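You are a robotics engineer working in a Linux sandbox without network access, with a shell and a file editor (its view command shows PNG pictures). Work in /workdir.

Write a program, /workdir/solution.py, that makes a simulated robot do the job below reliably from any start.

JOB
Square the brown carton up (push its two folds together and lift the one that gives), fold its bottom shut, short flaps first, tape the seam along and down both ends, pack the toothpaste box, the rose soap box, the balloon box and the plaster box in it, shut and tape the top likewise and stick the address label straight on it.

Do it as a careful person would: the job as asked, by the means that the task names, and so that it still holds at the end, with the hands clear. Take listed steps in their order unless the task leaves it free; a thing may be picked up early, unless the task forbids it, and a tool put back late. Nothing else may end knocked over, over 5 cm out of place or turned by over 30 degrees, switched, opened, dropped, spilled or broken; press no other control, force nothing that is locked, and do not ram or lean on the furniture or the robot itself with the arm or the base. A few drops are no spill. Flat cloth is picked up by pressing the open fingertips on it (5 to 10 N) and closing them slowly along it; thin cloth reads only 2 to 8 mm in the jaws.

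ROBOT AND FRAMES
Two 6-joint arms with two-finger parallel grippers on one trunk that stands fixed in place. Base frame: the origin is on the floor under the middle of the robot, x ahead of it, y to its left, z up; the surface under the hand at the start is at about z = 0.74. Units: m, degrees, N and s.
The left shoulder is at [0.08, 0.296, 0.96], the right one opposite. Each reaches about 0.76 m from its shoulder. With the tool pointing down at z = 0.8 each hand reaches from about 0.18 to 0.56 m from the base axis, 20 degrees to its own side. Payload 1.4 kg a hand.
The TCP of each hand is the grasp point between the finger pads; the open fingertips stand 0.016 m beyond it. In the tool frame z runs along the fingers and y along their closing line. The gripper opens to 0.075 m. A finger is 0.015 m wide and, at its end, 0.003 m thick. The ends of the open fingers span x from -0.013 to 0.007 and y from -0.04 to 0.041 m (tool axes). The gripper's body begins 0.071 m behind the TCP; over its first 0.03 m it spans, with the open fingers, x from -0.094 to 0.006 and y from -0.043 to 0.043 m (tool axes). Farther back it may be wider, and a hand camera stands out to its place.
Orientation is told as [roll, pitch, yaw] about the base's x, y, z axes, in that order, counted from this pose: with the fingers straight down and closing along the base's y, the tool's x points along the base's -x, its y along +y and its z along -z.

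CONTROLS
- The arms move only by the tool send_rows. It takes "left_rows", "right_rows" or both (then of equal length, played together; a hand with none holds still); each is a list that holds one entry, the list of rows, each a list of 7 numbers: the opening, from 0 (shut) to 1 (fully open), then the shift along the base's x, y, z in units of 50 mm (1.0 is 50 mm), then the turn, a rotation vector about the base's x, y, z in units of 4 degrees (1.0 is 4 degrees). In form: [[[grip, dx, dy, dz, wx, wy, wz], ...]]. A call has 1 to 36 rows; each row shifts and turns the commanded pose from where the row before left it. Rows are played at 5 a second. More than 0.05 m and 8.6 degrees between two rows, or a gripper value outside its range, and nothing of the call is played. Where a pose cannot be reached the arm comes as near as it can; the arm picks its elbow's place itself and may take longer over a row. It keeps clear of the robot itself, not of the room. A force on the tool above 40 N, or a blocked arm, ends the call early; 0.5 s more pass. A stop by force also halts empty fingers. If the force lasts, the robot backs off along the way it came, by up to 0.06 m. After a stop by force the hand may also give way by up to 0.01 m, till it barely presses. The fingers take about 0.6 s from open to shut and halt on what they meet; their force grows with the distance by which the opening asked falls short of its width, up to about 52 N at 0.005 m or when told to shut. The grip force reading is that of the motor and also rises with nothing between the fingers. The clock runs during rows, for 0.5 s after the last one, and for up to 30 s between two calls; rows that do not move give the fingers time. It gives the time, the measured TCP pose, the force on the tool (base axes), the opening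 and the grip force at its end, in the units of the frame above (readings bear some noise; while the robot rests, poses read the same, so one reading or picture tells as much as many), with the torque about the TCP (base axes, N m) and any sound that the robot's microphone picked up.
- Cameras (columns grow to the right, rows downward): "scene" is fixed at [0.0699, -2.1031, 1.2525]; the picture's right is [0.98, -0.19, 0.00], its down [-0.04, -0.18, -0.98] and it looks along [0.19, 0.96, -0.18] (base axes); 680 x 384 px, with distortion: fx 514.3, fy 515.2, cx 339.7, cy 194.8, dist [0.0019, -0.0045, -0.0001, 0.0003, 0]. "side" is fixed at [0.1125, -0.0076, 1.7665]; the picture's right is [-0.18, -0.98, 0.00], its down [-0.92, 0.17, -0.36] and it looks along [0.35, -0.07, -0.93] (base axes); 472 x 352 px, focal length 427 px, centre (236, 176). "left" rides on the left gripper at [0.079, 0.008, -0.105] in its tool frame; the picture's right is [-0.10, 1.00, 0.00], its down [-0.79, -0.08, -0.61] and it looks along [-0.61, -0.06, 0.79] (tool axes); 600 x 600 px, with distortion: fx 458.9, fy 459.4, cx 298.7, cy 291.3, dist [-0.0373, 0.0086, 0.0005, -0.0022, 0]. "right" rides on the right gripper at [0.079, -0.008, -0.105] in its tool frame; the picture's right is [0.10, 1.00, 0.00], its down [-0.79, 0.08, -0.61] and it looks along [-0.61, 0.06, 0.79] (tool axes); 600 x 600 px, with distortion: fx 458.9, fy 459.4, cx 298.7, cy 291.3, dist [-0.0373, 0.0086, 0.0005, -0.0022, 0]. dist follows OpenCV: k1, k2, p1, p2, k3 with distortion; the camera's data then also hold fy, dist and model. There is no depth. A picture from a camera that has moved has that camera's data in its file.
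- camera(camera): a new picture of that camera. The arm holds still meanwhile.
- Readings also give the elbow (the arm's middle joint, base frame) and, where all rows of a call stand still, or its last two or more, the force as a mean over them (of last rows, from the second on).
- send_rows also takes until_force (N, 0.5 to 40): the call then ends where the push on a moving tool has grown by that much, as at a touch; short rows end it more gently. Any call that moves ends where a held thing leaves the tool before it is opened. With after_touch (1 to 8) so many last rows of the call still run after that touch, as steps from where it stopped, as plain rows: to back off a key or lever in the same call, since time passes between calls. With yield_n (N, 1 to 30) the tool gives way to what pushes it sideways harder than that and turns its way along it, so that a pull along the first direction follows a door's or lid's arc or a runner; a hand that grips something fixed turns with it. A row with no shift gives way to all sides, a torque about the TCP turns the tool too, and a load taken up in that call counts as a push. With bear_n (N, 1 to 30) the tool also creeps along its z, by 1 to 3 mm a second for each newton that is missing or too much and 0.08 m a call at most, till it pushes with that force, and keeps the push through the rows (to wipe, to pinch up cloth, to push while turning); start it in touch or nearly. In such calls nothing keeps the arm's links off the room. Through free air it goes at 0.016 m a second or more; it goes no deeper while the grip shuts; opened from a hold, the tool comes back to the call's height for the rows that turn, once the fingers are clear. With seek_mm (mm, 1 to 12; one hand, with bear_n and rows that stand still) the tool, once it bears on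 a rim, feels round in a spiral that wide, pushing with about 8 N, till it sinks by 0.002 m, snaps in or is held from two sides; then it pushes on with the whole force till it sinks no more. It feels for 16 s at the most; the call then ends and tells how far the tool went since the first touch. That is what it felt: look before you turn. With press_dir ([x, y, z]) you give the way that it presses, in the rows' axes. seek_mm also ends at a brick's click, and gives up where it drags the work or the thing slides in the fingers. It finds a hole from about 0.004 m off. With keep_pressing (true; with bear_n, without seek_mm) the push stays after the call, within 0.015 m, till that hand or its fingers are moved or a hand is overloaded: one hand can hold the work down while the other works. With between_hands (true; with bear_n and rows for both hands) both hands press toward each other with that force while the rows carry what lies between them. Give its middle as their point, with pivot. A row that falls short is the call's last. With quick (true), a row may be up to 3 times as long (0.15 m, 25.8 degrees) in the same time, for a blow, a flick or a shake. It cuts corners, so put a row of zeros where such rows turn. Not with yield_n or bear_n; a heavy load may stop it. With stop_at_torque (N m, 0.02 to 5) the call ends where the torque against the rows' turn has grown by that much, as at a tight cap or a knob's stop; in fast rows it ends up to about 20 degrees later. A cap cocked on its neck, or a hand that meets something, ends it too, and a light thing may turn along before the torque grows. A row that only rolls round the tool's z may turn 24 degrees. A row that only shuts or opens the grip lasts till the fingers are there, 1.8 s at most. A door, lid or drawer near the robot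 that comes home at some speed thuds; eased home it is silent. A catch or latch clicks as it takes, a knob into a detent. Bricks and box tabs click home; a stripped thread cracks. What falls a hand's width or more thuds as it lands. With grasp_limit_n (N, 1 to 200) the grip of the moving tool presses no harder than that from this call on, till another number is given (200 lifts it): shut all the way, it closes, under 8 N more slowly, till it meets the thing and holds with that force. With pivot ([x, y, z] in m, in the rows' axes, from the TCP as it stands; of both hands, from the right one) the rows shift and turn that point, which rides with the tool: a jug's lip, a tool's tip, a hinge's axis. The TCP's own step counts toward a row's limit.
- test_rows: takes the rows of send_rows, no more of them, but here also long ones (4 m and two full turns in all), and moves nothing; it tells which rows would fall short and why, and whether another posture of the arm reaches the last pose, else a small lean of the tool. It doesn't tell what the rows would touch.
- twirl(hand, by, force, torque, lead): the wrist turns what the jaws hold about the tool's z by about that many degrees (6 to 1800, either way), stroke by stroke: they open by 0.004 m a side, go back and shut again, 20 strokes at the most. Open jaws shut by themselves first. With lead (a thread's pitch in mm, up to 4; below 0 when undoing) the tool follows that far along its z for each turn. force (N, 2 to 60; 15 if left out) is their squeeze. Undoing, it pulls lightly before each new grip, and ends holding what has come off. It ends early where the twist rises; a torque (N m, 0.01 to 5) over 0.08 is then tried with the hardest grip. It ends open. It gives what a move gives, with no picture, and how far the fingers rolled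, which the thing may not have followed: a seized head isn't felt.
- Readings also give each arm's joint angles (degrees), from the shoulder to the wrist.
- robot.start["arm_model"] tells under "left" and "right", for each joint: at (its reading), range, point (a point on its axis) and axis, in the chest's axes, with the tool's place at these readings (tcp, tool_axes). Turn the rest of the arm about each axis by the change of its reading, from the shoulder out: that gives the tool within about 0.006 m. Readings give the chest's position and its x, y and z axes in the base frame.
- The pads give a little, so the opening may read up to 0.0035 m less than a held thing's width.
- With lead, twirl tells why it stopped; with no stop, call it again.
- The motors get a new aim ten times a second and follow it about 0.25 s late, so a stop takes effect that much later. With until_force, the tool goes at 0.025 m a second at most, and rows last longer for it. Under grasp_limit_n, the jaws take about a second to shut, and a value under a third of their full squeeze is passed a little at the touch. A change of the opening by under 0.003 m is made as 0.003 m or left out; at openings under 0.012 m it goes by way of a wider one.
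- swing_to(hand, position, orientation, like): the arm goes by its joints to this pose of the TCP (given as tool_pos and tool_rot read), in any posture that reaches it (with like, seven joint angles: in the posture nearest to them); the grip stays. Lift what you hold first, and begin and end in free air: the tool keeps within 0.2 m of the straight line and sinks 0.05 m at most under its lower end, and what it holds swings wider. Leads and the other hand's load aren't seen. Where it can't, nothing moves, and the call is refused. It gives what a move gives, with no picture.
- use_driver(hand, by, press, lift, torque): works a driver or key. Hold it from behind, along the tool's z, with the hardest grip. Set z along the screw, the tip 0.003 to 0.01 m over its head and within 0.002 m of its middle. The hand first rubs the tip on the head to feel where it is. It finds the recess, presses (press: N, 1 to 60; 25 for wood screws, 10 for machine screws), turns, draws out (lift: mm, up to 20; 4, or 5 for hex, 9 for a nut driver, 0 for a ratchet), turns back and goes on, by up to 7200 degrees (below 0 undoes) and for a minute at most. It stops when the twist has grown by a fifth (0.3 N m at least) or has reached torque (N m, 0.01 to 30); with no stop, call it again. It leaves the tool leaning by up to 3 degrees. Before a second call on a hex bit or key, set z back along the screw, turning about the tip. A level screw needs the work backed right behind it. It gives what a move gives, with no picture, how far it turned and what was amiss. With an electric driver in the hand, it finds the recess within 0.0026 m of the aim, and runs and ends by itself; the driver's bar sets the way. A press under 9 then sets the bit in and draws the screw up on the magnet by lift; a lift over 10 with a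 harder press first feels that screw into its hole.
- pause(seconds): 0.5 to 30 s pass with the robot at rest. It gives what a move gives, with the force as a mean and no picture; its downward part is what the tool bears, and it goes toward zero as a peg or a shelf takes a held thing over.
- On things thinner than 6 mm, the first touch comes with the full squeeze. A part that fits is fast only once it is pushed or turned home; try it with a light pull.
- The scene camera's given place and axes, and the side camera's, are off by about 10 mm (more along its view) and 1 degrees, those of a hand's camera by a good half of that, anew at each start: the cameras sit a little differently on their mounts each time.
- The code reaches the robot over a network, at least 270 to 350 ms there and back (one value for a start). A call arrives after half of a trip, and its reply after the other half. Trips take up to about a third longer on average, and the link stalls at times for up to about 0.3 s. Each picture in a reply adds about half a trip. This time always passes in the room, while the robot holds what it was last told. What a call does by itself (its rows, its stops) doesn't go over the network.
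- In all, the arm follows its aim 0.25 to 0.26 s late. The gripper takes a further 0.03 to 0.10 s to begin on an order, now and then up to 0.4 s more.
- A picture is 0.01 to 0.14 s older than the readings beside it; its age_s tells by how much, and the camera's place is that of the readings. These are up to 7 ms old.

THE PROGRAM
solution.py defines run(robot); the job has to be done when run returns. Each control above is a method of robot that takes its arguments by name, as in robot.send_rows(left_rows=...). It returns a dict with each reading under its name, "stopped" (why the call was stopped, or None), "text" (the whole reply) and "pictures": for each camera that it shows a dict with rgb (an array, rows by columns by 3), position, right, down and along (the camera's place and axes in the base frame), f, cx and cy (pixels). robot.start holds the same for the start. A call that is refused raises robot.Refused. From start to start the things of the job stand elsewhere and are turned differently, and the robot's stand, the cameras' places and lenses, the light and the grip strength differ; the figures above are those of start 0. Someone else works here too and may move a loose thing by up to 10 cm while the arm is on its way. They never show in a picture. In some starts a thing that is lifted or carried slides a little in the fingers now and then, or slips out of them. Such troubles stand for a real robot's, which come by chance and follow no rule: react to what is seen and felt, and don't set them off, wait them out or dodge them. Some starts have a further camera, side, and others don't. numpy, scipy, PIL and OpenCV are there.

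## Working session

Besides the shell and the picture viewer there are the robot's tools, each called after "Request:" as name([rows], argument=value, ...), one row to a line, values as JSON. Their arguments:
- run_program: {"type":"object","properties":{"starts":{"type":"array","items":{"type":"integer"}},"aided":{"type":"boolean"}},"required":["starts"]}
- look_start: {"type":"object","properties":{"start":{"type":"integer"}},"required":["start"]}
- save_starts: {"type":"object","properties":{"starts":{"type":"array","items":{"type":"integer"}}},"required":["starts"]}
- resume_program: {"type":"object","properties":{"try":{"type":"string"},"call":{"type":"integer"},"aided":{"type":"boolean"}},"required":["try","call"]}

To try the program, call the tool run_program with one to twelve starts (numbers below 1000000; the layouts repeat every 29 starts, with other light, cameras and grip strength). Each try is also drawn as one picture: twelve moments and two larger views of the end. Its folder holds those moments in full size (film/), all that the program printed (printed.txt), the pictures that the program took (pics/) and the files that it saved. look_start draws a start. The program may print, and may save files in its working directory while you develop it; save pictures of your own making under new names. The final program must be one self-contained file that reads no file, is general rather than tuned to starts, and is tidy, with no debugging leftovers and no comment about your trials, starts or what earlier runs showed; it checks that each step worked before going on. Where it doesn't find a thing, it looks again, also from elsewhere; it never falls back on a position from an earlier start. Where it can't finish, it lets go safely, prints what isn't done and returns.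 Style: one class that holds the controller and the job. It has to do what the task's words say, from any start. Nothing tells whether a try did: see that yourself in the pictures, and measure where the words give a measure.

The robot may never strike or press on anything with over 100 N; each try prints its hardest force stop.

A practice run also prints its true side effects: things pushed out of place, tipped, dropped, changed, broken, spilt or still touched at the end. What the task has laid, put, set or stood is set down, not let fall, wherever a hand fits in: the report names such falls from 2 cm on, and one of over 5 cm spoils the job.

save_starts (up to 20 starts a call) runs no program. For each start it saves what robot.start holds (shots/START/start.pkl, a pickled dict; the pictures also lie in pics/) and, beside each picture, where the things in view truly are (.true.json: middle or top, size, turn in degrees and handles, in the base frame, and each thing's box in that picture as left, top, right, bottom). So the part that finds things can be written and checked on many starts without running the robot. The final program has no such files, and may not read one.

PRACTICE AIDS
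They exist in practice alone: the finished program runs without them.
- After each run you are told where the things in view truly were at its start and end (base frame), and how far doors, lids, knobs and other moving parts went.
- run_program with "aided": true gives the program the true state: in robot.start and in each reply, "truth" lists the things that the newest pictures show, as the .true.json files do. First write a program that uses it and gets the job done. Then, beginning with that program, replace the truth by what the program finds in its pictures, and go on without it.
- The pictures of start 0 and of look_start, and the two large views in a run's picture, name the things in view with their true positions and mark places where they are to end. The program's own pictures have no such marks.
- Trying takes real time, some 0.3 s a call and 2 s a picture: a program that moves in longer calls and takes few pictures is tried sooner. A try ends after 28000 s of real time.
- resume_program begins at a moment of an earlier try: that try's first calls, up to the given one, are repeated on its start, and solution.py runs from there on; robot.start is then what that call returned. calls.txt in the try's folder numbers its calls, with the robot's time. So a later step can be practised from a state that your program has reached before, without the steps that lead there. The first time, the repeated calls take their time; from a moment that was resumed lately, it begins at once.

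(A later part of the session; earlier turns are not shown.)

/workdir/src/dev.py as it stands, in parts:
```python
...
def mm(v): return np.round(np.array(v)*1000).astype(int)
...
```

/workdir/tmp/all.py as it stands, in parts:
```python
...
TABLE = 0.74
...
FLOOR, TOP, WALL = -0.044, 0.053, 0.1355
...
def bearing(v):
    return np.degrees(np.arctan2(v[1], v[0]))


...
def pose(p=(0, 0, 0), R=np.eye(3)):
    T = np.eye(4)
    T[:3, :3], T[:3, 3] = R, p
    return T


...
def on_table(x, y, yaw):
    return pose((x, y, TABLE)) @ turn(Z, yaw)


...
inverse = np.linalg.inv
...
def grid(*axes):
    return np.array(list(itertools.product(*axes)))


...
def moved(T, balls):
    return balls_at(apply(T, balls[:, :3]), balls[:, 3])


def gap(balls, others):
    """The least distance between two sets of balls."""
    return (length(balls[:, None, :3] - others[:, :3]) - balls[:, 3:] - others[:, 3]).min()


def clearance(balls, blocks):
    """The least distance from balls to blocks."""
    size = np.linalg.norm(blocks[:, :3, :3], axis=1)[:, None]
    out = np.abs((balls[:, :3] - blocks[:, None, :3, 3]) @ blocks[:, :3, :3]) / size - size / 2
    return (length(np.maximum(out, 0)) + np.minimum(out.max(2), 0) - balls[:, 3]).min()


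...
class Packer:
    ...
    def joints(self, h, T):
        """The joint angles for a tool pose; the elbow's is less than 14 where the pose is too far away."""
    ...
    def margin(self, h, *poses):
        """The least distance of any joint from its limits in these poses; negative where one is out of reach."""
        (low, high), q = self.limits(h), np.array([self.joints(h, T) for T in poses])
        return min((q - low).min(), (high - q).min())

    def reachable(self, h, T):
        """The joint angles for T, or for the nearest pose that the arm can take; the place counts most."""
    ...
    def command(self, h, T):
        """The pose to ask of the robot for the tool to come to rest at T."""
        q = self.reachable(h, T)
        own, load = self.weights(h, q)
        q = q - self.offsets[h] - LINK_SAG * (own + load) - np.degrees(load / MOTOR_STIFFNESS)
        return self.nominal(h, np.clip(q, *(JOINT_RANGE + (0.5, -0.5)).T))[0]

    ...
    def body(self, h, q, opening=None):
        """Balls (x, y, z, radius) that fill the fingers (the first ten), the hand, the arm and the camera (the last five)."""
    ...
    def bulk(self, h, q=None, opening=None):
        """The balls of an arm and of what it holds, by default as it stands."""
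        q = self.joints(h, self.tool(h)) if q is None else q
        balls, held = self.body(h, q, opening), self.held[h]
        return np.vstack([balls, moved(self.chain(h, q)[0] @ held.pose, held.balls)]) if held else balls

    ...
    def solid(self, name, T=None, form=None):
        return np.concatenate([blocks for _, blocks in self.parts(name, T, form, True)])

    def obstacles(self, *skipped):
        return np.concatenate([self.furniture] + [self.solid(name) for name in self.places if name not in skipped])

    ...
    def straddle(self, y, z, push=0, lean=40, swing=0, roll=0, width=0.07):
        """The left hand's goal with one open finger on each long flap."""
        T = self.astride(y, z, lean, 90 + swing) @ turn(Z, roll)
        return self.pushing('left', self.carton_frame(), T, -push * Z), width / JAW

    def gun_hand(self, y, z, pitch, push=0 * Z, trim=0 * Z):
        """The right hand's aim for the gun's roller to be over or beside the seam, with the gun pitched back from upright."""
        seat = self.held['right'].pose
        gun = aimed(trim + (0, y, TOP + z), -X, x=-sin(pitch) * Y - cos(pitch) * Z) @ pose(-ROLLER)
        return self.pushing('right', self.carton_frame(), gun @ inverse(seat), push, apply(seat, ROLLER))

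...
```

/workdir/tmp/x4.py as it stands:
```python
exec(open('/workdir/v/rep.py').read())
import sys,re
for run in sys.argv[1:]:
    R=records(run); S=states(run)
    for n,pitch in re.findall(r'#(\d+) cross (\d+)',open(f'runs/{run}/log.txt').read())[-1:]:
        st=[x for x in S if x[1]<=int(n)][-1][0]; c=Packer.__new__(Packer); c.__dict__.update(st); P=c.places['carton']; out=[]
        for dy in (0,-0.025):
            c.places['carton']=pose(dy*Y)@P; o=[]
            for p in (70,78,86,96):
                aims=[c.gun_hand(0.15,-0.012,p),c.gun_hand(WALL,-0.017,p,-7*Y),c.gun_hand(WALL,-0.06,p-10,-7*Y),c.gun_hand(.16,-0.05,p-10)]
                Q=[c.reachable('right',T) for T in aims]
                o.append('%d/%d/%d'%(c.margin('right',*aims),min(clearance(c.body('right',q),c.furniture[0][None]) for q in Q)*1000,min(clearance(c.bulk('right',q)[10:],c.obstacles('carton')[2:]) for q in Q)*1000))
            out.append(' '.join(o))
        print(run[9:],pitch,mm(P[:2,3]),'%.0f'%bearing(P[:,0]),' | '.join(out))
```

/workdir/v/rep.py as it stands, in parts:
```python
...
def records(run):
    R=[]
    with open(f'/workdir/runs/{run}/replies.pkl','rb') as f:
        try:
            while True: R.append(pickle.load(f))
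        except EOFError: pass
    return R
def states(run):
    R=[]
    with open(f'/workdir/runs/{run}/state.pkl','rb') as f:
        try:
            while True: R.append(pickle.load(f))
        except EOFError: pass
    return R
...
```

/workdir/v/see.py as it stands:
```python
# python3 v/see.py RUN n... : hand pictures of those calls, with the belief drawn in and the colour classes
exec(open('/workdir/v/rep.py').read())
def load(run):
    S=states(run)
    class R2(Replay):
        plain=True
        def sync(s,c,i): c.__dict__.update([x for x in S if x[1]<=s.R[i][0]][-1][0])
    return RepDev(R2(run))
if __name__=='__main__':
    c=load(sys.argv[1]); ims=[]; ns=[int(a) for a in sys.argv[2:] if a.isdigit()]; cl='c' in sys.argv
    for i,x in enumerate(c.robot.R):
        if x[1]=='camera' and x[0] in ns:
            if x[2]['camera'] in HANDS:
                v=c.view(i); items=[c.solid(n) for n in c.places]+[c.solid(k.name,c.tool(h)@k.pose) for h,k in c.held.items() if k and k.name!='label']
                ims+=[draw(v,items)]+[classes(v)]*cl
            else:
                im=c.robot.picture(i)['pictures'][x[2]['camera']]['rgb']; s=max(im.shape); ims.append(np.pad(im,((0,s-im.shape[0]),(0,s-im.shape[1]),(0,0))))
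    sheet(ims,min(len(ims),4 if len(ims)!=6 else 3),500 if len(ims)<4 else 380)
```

```bash
cd /workdir && ls runs | grep -c . ; ls -d runs/09[3-6]_*; python3 tmp/x4.py $(ls runs | grep '^09[56]_start') 2>&1 | cut -c1-200; cat tmp/q5.py; sed -n '/#47[0-9] /,/#50[0-9] /p' runs/096_start78/log.txt | cut -c1-170 | head -70
```

```text
160
runs/093_start22
runs/094_start22
runs/095_start1015
runs/095_start1016
runs/095_start1017
runs/095_start1018
runs/096_start62
runs/096_start63
runs/096_start64
runs/096_start66
runs/096_start70
runs/096_start71
runs/096_start72
runs/096_start77
runs/096_start78
runs/096_start84
Traceback (most recent call last):
  File "/workdir/tmp/x4.py", line 4, in <module>
    R=records(run); S=states(run)
  File "<string>", line 5, in records
FileNotFoundError: [Errno 2] No such file or directory: '/workdir/runs/095_start1015/replies.pkl'
exec(open('/workdir/v/see.py').read().split("if __name__")[0])
c=load(sys.argv[1]); h=sys.argv[2]; a,b=map(int,sys.argv[3:5])
for i,(n,m,kw,r) in enumerate(c.robot.R):
    if a<=n<=b and m=='send_rows' and h+'_rows' in kw:
        c.robot.sync(c,i); c.reading=r; print(n,len(kw[h+'_rows'][0]),c.motors(h).round().astype(int),(c.joints(h,c.tool(h))-c.offsets[h]).round().astype(int),mm(c.tool(h)[:3,3]))
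   #474 carton [ 450 -102] 3 err [-7 -2]-0.6 sd 0.9 0.2 n 184 ev 1.00
   #474 gauge [-4 -2  5] [-5.8 -1.5 -0.6] sd [0.8 2.  0.9] [0.4 0.5 1.1] 185
   #475 roll [-160  -50] miss [ 6 -1  7] [ 0 -1 -2] true [   7 -153  -44] C[-6 -2]-0.2
   #479 astride l tip[ 441 -122  839] F[-3  3 24] w69 r tip[ 479 -303  987] F[ 0  0 -3] w22 bbf:90 btf:89 fbf:90 ftf:90 ltf:90 rtf:90
   #480 cross 96 [ 0. 33. 30.  0.] 19
   #481 roll [-136  -50] miss [ 2 -1  7] [ 0 -7 -2] rip true [  -3 -137  -47] C[-9 -2]-0.6
   #483 roll [-136   -5] miss [-2 -1 -1] [ 1 -6 -6] rip true [  -8 -137   -9] C[-9 -2]-0.6
   #485 roll [-112   28] miss [ 0 -1  1] [-1  0 -5] true [  -6 -104   28] C[-9 -2]-0.6
   #487 roll [-112   28] miss [-1  3  0] [-1 -1 -4] true [  -5 -100   28] C[-9 -2]-0.6
   #489 roll [-112   12] miss [-1  3 -2] [1 1 2] rip true [ -4 -99  12] C[-9 -2]-0.6
   #491 roll [-70  12] miss [-2  3 -3] [ 0 -2  3] rip true [  0 -58  12] C[-9 -2]-0.6
   #493 roll [-70  12] miss [-4 -1 -5] [ 0 -1  9] true [ -5 -58  11] C[-9 -2]-0.6
   #497 roll [-35  12] miss [3 4 0] [-2 -2 11] rip true [ -5 -25  11] C[-9 -2]0.1
   #499 roll [ 0 12] miss [4 6 3] [-2 -2  6] rip, rip true [-6  9 11] C[-9 -2]-0.6
   #501 roll [45 12] miss [1 7 4] [-1 -2  4] rip, rip true [-7 51 13] C[-9 -2]-0.6
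```

```bash
cd /workdir && python3 tmp/x4.py $(ls runs | grep '^09[62]_start') 2>&1 | cut -c1-200; sed -n '/#501 /,$p' runs/096_start78/log.txt | cut -c1-190 | head -30; python3 tmp/q5.py 096_start78 right 501 535
```

```text
21 78 [ 451 -106] 2 18/45/150 1/35/116 1/21/83 1/4/59 | 20/52/164 19/45/128 14/37/95 1/6/71
22 91 [ 454 -118] 5 19/53/154 18/48/145 18/43/131 17/36/93 | 20/58/169 19/53/155 19/49/135 18/43/93
23 82 [ 449 -104] 4 15/46/186 14/36/164 8/29/148 1/7/139 | 16/46/195 15/35/172 15/30/155 14/22/147
24 78 [ 456 -107] 3 15/46/95 9/37/85 1/25/75 1/2/60 | 16/52/107 16/45/98 15/38/79 1/7/69
25 78 [ 449 -104] 2 17/42/136 5/32/103 1/23/73 1/1/48 | 18/48/147 18/41/114 17/34/80 1/5/51
27 91 [ 461 -117] 5 18/55/199 18/50/183 17/45/150 13/37/108 | 19/60/209 19/55/194 18/51/160 18/45/119
28 91 [ 460 -116] 5 17/45/221 16/38/200 16/32/185 4/7/177 | 18/49/233 17/41/211 16/37/196 16/30/185
40 78 [ 451 -101] 2 15/37/206 4/28/185 1/20/170 1/0/165 | 16/44/215 15/37/194 15/30/179 1/3/170
62 82 [ 461 -118] 2 20/43/85 18/36/57 5/27/34 1/6/0 | 21/49/94 20/43/65 20/36/42 13/24/1
63 78 [ 450 -109] 3 15/40/145 5/28/112 1/10/84 1/-12/65 | 16/46/160 16/39/125 16/31/93 1/-13/69
64 78 [ 452 -100] 3 14/38/135 4/29/101 1/21/70 1/0/43 | 15/45/147 15/38/114 14/31/79 1/4/50
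66 78 [ 451 -102] 3 18/40/156 7/31/149 1/21/137 1/0/130 | 19/46/169 18/39/156 18/32/140 1/4/131
70 78 [ 450 -107] 3 15/43/124 8/35/103 1/24/82 1/1/71 | 16/50/135 16/43/107 15/36/83 1/6/69
71 78 [ 451 -106] 2 14/41/94 5/32/85 1/23/75 1/2/65 | 14/48/102 14/41/93 13/34/86 1/6/76
72 86 [ 449 -103] 2 14/38/137 1/29/107 1/19/69 1/2/36 | 15/46/150 14/38/118 11/30/82 1/3/51
77 82 [ 463 -101] 4 17/49/189 8/42/164 1/35/137 1/31/100 | 18/56/199 17/50/169 17/45/139 15/38/100
78 96 [ 450 -102] 3 11/32/109 1/19/85 1/4/53 1/-12/29 | 12/39/123 12/32/89 8/16/57 1/-13/31
84 82 [ 448 -101] 2 15/40/92 1/29/82 1/19/70 1/1/59 | 16/46/107 15/39/96 15/32/82 1/2/68
   #501 roll [45 12] miss [1 7 4] [-1 -2  4] rip, rip true [-7 51 13] C[-9 -2]-0.6
   #503 roll [90 12] miss [1 7 3] [ 0 -3  5] rip true [-7 96 11] C[-9 -2]-0.6
   #506 roll [150 -12] miss [20  3  3] [ 1  4 -7] true [  6 144 -16] C[-9 -2]-0.6
   #509 carton [ 453 -103] 2 err [-6 -3]-1.3 sd 0.8 0.3 n 143 ev 1.00
   #509 gauge [ 7  2 -6] [0.2 2.9 0.4] sd [0.7 2.2 0.9] [1.4 0.6 1. ] 48
   #512 roll [148 -17] miss [ 2 -1  3] [-1 -5 -2] true [  9 146 -15] C[-6 -3]-1.3
   #514 roll [142 -17] miss [-3  0  0] [ 1  4 -5] true [  3 140 -21] C[-6 -3]-1.3
   #516 roll [136 -17] miss [-6 -2  0] [ 0  6 -3] rip true [ -1 136 -18] C[-6 -3]-1.3
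   #518 roll [136 -36] miss [-3 -3  6] [-3  6 -3] rip true [  1 137 -32] C[-6 -3]-1.3
   STOP #520 stopped in row 2 (right hand): the arm was blocked (forearm on the robot's body); the commanded pose is now the measured
   >> #520 the right forearm leant on something, up to 150 N
   >> #520 hardest press of base, trunk or arm so far: 148 N
Trying to tape the top: stopped in row 2 (right hand): the arm was blocked (forearm on the robot's body); the commanded pose is now the measured one.
     play:540<play:1943<move:560<roll:1572<lay_strip:1620 #520
   >> #524 hardest press of base, trunk or arm so far: 148 N
   >> #525 hardest press of base, trunk or arm so far: 148 N
   !! #525 reach right -11 [438 230 852] [ 70 103  15 -34 155 -91]
   STOP #526 stopped in row 2 (right hand): the arm was blocked (arm near the robot's body); the commanded pose is now the measured o
   >> #526 hardest press of base, trunk or arm so far: 148 N
Trying to back the right hand off: stopped in row 2 (right hand): the arm was blocked (arm near the robot's body); the commanded pose is now the measured one.
   >> #527 hardest press of base, trunk or arm so far: 148 N
   STOP #528 stopped in row 2 (right hand): the arm was blocked (arm near the robot's body); the commanded pose is now the measured o
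   >> #528 hardest press of base, trunk or arm so far: 148 N
Trying to get the hands clear: stopped in row 2 (right hand): the arm was blocked (arm near the robot's body); the commanded pose is now the measured one.
     play:540<play:1943<move:560<roll:1572<lay_strip:1620 #528
   >> #532 hardest press of base, trunk or arm so far: 148 N
   >> #533 hardest press of base, trunk or arm so far: 148 N
   !! #533 reach right -12 [437 228 842] [ 70 104  14 -33 156 -85]
   STOP #534 stopped in row 2 (right hand): the arm was blocked (arm near the robot's body); the commanded pose is now the measured o
   >> #534 hardest press of base, trunk or arm so far: 148 N
501 13 [ 65  42  97 -63 156 -58] [ 65  43  98 -62 157 -57] [441  85 996]
503 11 [ 68  61  73 -60 159 -73] [ 69  62  74 -59 159 -73] [438 156 962]
505 8 [ 71  75  45 -50 162 -68] [ 71  76  46 -50 163 -68] [434 208 955]
506 16 [ 72  96  27 -42 154 -94] [ 72  97  28 -41 154 -94] [433 239 851]
512 1 [ 72  97  28 -42 153 -95] [ 72  97  29 -42 153 -95] [432 240 844]
514 1 [ 72  98  27 -44 154 -96] [ 72  98  28 -43 154 -96] [431 235 839]
516 4 [ 71  98  27 -45 155 -98] [ 71  99  28 -44 155 -97] [434 227 838]
518 2 [ 71  98  27 -45 155 -95] [ 71  99  28 -44 155 -95] [436 226 833]
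520 2 [ 71 103  13 -37 157 -88] [ 71 104  14 -37 157 -88] [438 230 851]
526 5 [ 71 104  12 -34 157 -85] [ 71 104  14 -34 157 -85] [437 227 835]
528 36 [ 71 103  13 -35 158 -82] [ 71 104  14 -35 158 -82] [437 227 840]
534 5 [ 71 104  12 -34 158 -80] [ 71 104  14 -34 158 -79] [437 226 833]
```

```bash
cd /workdir && cat > tmp/x5.py <<'EOF'
exec(open('/workdir/v/rep.py').read())
import sys,re
for run in sys.argv[1:]:
    R=records(run); S=states(run)
    for n,pitch in re.findall(r'#(\d+) cross (\d+)',open(f'runs/{run}/log.txt').read())[-1:]:
        st=[x for x in S if x[1]<=int(n)][-1][0]; c=Packer.__new__(Packer); c.__dict__.update(st); P=c.places['carton']; out=[]
        def arm(h,aims,opening,blocks):
            true = np.vstack([c.bulk(h, c.reachable(h, T), opening)[10:] for T in aims])
            read = np.vstack([c.body(h, c.joints(h, c.bases[h] @ c.command(h, T)), opening) for T in aims])
            return SimpleNamespace(m=c.margin(h,*aims),room=min(0.035, 0.015 + c.margin(h, *aims) / 400, 0.025 + clearance(true, blocks)), true=true, read=moved(inverse(c.bases[h]), read))
        for Q in (P,on_table(P[0,3],-0.122,5)@pose((P[2,3]-TABLE)*Z)):
            c.places['carton']=Q; o=[]
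            holds = {(y, *way): arm('left', [c.straddle(y, z, push, *way)[0] for z, push in ((0.04, 0), (0, 25))], 0.5, c.solid('carton')) for y, *way in grid((0, -0.02, 0.025), (33, 40, 48), (30, 45, 60), (0, 15, 30, -20))}
            for p in (70,74,78,82,86):
                g=arm('right',[c.gun_hand(0.15,-0.012,p),c.gun_hand(WALL,-0.017,p,-7*Y),c.gun_hand(WALL,-0.06,p-10,-7*Y)],0,c.obstacles('carton')[2:])
                best=max(min(hh.room,gap(g.true,hh.true)+.005,gap(g.read,hh.read)) for hh in holds.values())
                o.append('%d/%d'%(g.m,best*1000))
            out.append(' '.join(o))
        print(run[9:],pitch,mm(P[:2,3]),'%.0f'%bearing(P[:,0]),' | '.join(out))
EOF
python3 tmp/x5.py $(ls runs | grep '^09[62]_start') 2>&1 | cut -c1-200; sed -n '/def shift/,/def flap/p' src/p5.py
```

```text
21 78 [ 451 -106] 2 18/12 11/15 1/20 1/21 1/21 | 21/10 20/11 20/14 20/21 20/21
22 91 [ 454 -118] 5 19/7 18/8 18/11 18/16 18/18 | 19/5 19/8 18/11 18/16 18/18
23 82 [ 449 -104] 4 15/18 14/21 14/21 14/21 8/22 | 16/15 16/18 15/21 15/21 15/21
24 78 [ 456 -107] 3 15/14 15/18 9/21 1/21 1/21 | 17/13 17/14 16/17 16/20 16/20
25 78 [ 449 -104] 2 17/19 13/20 5/21 1/21 1/22 | 20/16 19/19 19/21 19/21 19/21
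27 91 [ 461 -117] 5 18/9 18/11 18/16 18/19 17/19 | 19/9 18/10 18/16 18/19 17/19
28 91 [ 460 -116] 5 17/16 16/20 16/22 16/23 16/23 | 17/14 16/15 16/17 16/22 16/22
40 78 [ 451 -101] 2 15/18 12/21 4/21 1/21 1/22 | 17/14 17/16 17/19 16/20 16/20
62 82 [ 461 -118] 2 20/14 19/15 18/21 12/21 5/22 | 21/14 21/13 21/21 21/22 20/22
63 78 [ 450 -109] 3 15/21 13/21 5/21 1/22 1/22 | 16/20 16/21 16/21 16/21 16/21
64 78 [ 452 -100] 3 14/19 12/20 4/21 1/21 1/22 | 17/15 16/19 16/20 16/20 15/20
66 78 [ 451 -102] 3 18/19 15/20 7/21 1/21 1/21 | 20/14 19/17 19/20 19/20 19/20
70 78 [ 450 -107] 3 15/18 15/19 8/20 1/20 1/22 | 17/14 17/19 17/20 16/20 16/20
71 78 [ 451 -106] 2 14/17 13/19 5/21 1/21 1/22 | 16/14 15/16 15/19 15/21 15/21
72 86 [ 449 -103] 2 14/18 6/19 1/20 1/20 1/20 | 16/12 16/19 16/20 15/20 15/20
77 82 [ 463 -101] 4 17/10 13/12 8/14 3/18 1/20 | 18/8 18/9 17/10 17/17 17/18
78 96 [ 450 -102] 3 11/20 2/20 1/21 1/21 1/21 | 13/19 13/19 13/20 13/20 13/20
84 82 [ 448 -101] 2 15/19 10/20 1/22 1/22 1/23 | 17/13 17/15 16/20 16/22 16/22
    def shift(self, goal, distance=0.012, angle=3, seen=False):
        """Draws the standing carton to a place, unless it stands there."""
        def on_top(h):
            return [self.carton_frame(np.eye(4)) @ self.astride(HANDS[h] * y, 0, lean, HANDS[h] * (90 + swing))
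                    for y, lean, swing in grid((0.07, 0.09), (35, 42, 28), (0, 15, 30))]
        for tries in range(4):
            start = self.see_carton() if tries or not seen else self.places['carton']
            if close_to(start, goal, distance * (1 + tries / 4), angle * (1 + tries / 4)):
                return
            if self.carton.upper[2] > 30:
                self.drag(goal, on_top, 9, 0.93)
            else:
                self.draw_by_flap(goal)
        raise RuntimeError('the carton cannot be put in its place')

    def draw_by_flap(self, goal):
        way = [self.carton_frame(blend(self.places['carton'], goal, k)) for k in (0, 0.33, 0.67, 1)]
        (tip, along, _), blocks = self.flap(2, self.carton.upper[2], 0.05), self.obstacles('carton')
        options = [(h, tip_at(tip + (0.085 * sin(self.carton.shear) + 0.02 * HANDS[h]) * Y,
                              -cos(lean) * along - HANDS[h] * sin(lean) * Y, x=HANDS[h] * Y))
                   for h in ('right', 'left') for lean in (30, 40, 20, 50)]
        h, H = max(options, key=lambda option: min(0.008, self.ease(option[0], [K @ option[1] for K in way], blocks, 0.7)))
        self.bring(**{h: (way[0] @ H @ pose(-0.06 * Z), 0.7)})
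        self.confirm('carton', h)
        self.go(h, way[0] @ H, speed=0.015)
        if self.grip(h, 0.0035, 15):
            self.go(h, [K @ H for K in way[1:]], speed=0.012, spin=3)
            self.places['carton'] = goal
        self.set_jaws(h, 0.6)
        self.go(h, self.aim[h] @ pose(-0.06 * Z))
```

```bash
cd /workdir && sed -n '/def drag/,/def open_tube/p' src/p5.py | head -50; cat > tmp/x6.py <<'EOF'
exec(open('/workdir/v/rep.py').read())
import sys,re
for run in sys.argv[1:]:
    S=states(run); out=[]
    for n,pitch in re.findall(r'#(\d+) cross (\d+)',open(f'runs/{run}/log.txt').read()):
        st=[x for x in S if x[1]<=int(n)][-1][0]; c=Packer.__new__(Packer); c.__dict__.update(st); P=c.places['carton']; p=int(pitch)
        out.append('%s %s %.0f m%d'%(pitch,mm(P[:2,3]),bearing(P[:,0]),c.margin('right',c.gun_hand(0.15,-0.012,p),c.gun_hand(WALL,-0.017,p,-7*Y),c.gun_hand(WALL,-0.06,p-10,-7*Y))))
    print(run[9:],' | '.join(out))
EOF
python3 tmp/x6.py $(ls runs | grep '^09[62]_start')
```

```text
    def drag(self, goal, grips, press, opening):
        """Slides the carton to a place with both hands pressing on it; grips(h) are a hand's possible poses on it."""
        start, blocks = self.places['carton'], self.obstacles('carton')
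        way = [blend(start, goal, k) for k in (0, 0.5, 1)]
        hands = {h: max(grips(h), key=lambda H: min(0.012, self.ease(h, [T @ H for T in way], blocks, opening))) for h in HANDS}
        at = lambda h, T, push=press: self.pushing(h, np.eye(4), T @ hands[h], -push * Z)
        self.bring(**{h: (raised(at(h, start, 0), 0.08), opening) for h in HANDS})
        self.confirm('carton', *HANDS)
        self.move(**{h: raised(at(h, start, 0), 0.03) for h in HANDS}, speed=0.015)
        for h in HANDS if self.carton.lying else ():
            self.feel(h, raised(at(h, start, 0), -0.01), 4)
            hands[h] = raised(hands[h], self.tool(h)[2, 3] - (start @ hands[h])[2, 3])
        self.move(**{h: at(h, start) for h in HANDS}, speed=0.008)
        ends, leads = {h: apply(goal @ inverse(start), self.fingertip(h)) for h in HANDS}, {h: np.zeros(3) for h in HANDS}
        for _ in range(6):
            self.move(**{h: pose(leads[h]) @ at(h, goal) for h in HANDS}, speed=0.01, spin=3)
            lags = {h: (ends[h] - self.fingertip(h)) * (1, 1, 0) for h in HANDS}
            leads = {h: np.clip(leads[h] + lags[h], -0.03, 0.03) for h in HANDS}
            self.note('drag', lags)
            if max(map(length, lags.values())) < 0.003:
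                break
        self.move(**{h: [at(h, goal), at(h, goal, 0), raised(at(h, goal, 0), 0.08)] for h in HANDS}, speed=0.012)
        self.places['carton'] = goal

    def slide_flat(self):
        """Slides the flat carton to its place by the flaps that point to the robot."""
        def grips(h):
            return [pose((-0.075, HANDS[h] * y, 0.008)) @ turn(Z, yaw) @ turn(X, -HANDS[h] * roll) @ turn(Y, -pitch) @ DOWN @ pose(-TIP * Z)
                    for y, yaw, roll, pitch in grid((0.12, 0.08), (0, -25, 25), (0, 15, -15), (0, 15, 30))]
        for _ in range(4):
            if close_to(self.see_carton(), self.squaring, 0.018, 5):
                return
            self.drag(self.squaring, grips, 6, 0)
        raise RuntimeError('the flat carton does not slide')

    @staticmethod
    def at_fold(h, angle, slid=0.0, lift=0.0):
        """A shut hand at its fold when the short walls have risen by an angle; the frame is under the lower long wall."""
        if h == 'left':
            y, z, roll = 0.123 - (lift - 0.003) * cos(angle) / sin(angle) * (lift > 0), lift, -np.interp(angle, (72, 85, 108), (20, 32, 48))
        else:
            lean, depth = np.interp(angle, (0, 85, 108), (12, 18, 42)), np.interp(angle, (0, 45, 108, 150), (0.008, 0.015, 0.015, 0.004))
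            y = -0.123 - 0.17 * cos(angle) - 0.0035 * sin(angle) - depth * sin(lean)
            z, roll = 0.002 + 0.17 * sin(angle) - depth * cos(lean), 14 - lean
        return pose((-0.01, y - slid, z)) @ turn(X, roll) @ turn(Y, -15) @ DOWN @ pose(-TIP * Z)

    @staticmethod
    def slide_for(O):
        """How far the carton is to slide to the right while it opens, to come within easy reach of the right hand."""
        return max(0.01, O[1, 3] + 0.145)
21 82 [ 454 -108] 4 m9 | 78 [ 451 -106] 2 m1
22 91 [ 454 -118] 5 m18
23 82 [ 450 -106] 5 m6 | 82 [ 449 -104] 4 m14
24 78 [ 456 -108] 2 m3 | 78 [ 456 -107] 3 m9
25 78 [ 448 -106] 1 m6 | 78 [ 449 -104] 2 m5
27 91 [ 461 -117] 5 m17
28 78 [ 454 -102] 2 m3 | 91 [ 460 -116] 5 m15
40 82 [ 458 -105] 4 m6 | 78 [ 451 -101] 2 m4
62 86 [ 453 -107] 4 m9 | 91 [ 459 -108] 4 m9 | 82 [ 461 -118] 2 m12
63 91 [ 461 -112] 4 m13 | 78 [ 450 -109] 3 m5
64 82 [ 452 -105] 3 m7 | 78 [ 452 -100] 3 m4
66 86 [ 456 -105] 3 m9 | 78 [ 451 -102] 3 m7
70 82 [ 457 -107] 3 m8 | 82 [ 463 -109] 3 m7 | 78 [ 450 -107] 3 m8
71 86 [ 460 -104] 6 m13 | 78 [ 451 -106] 2 m5
72 82 [ 448 -107] 2 m8 | 86 [ 449 -103] 2 m1
77 82 [ 463 -101] 4 m3
78 82 [ 449 -108] 2 m8 | 96 [ 450 -102] 3 m1
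84 78 [ 461 -104] 6 m15 | 82 [ 448 -101] 2 m1
```

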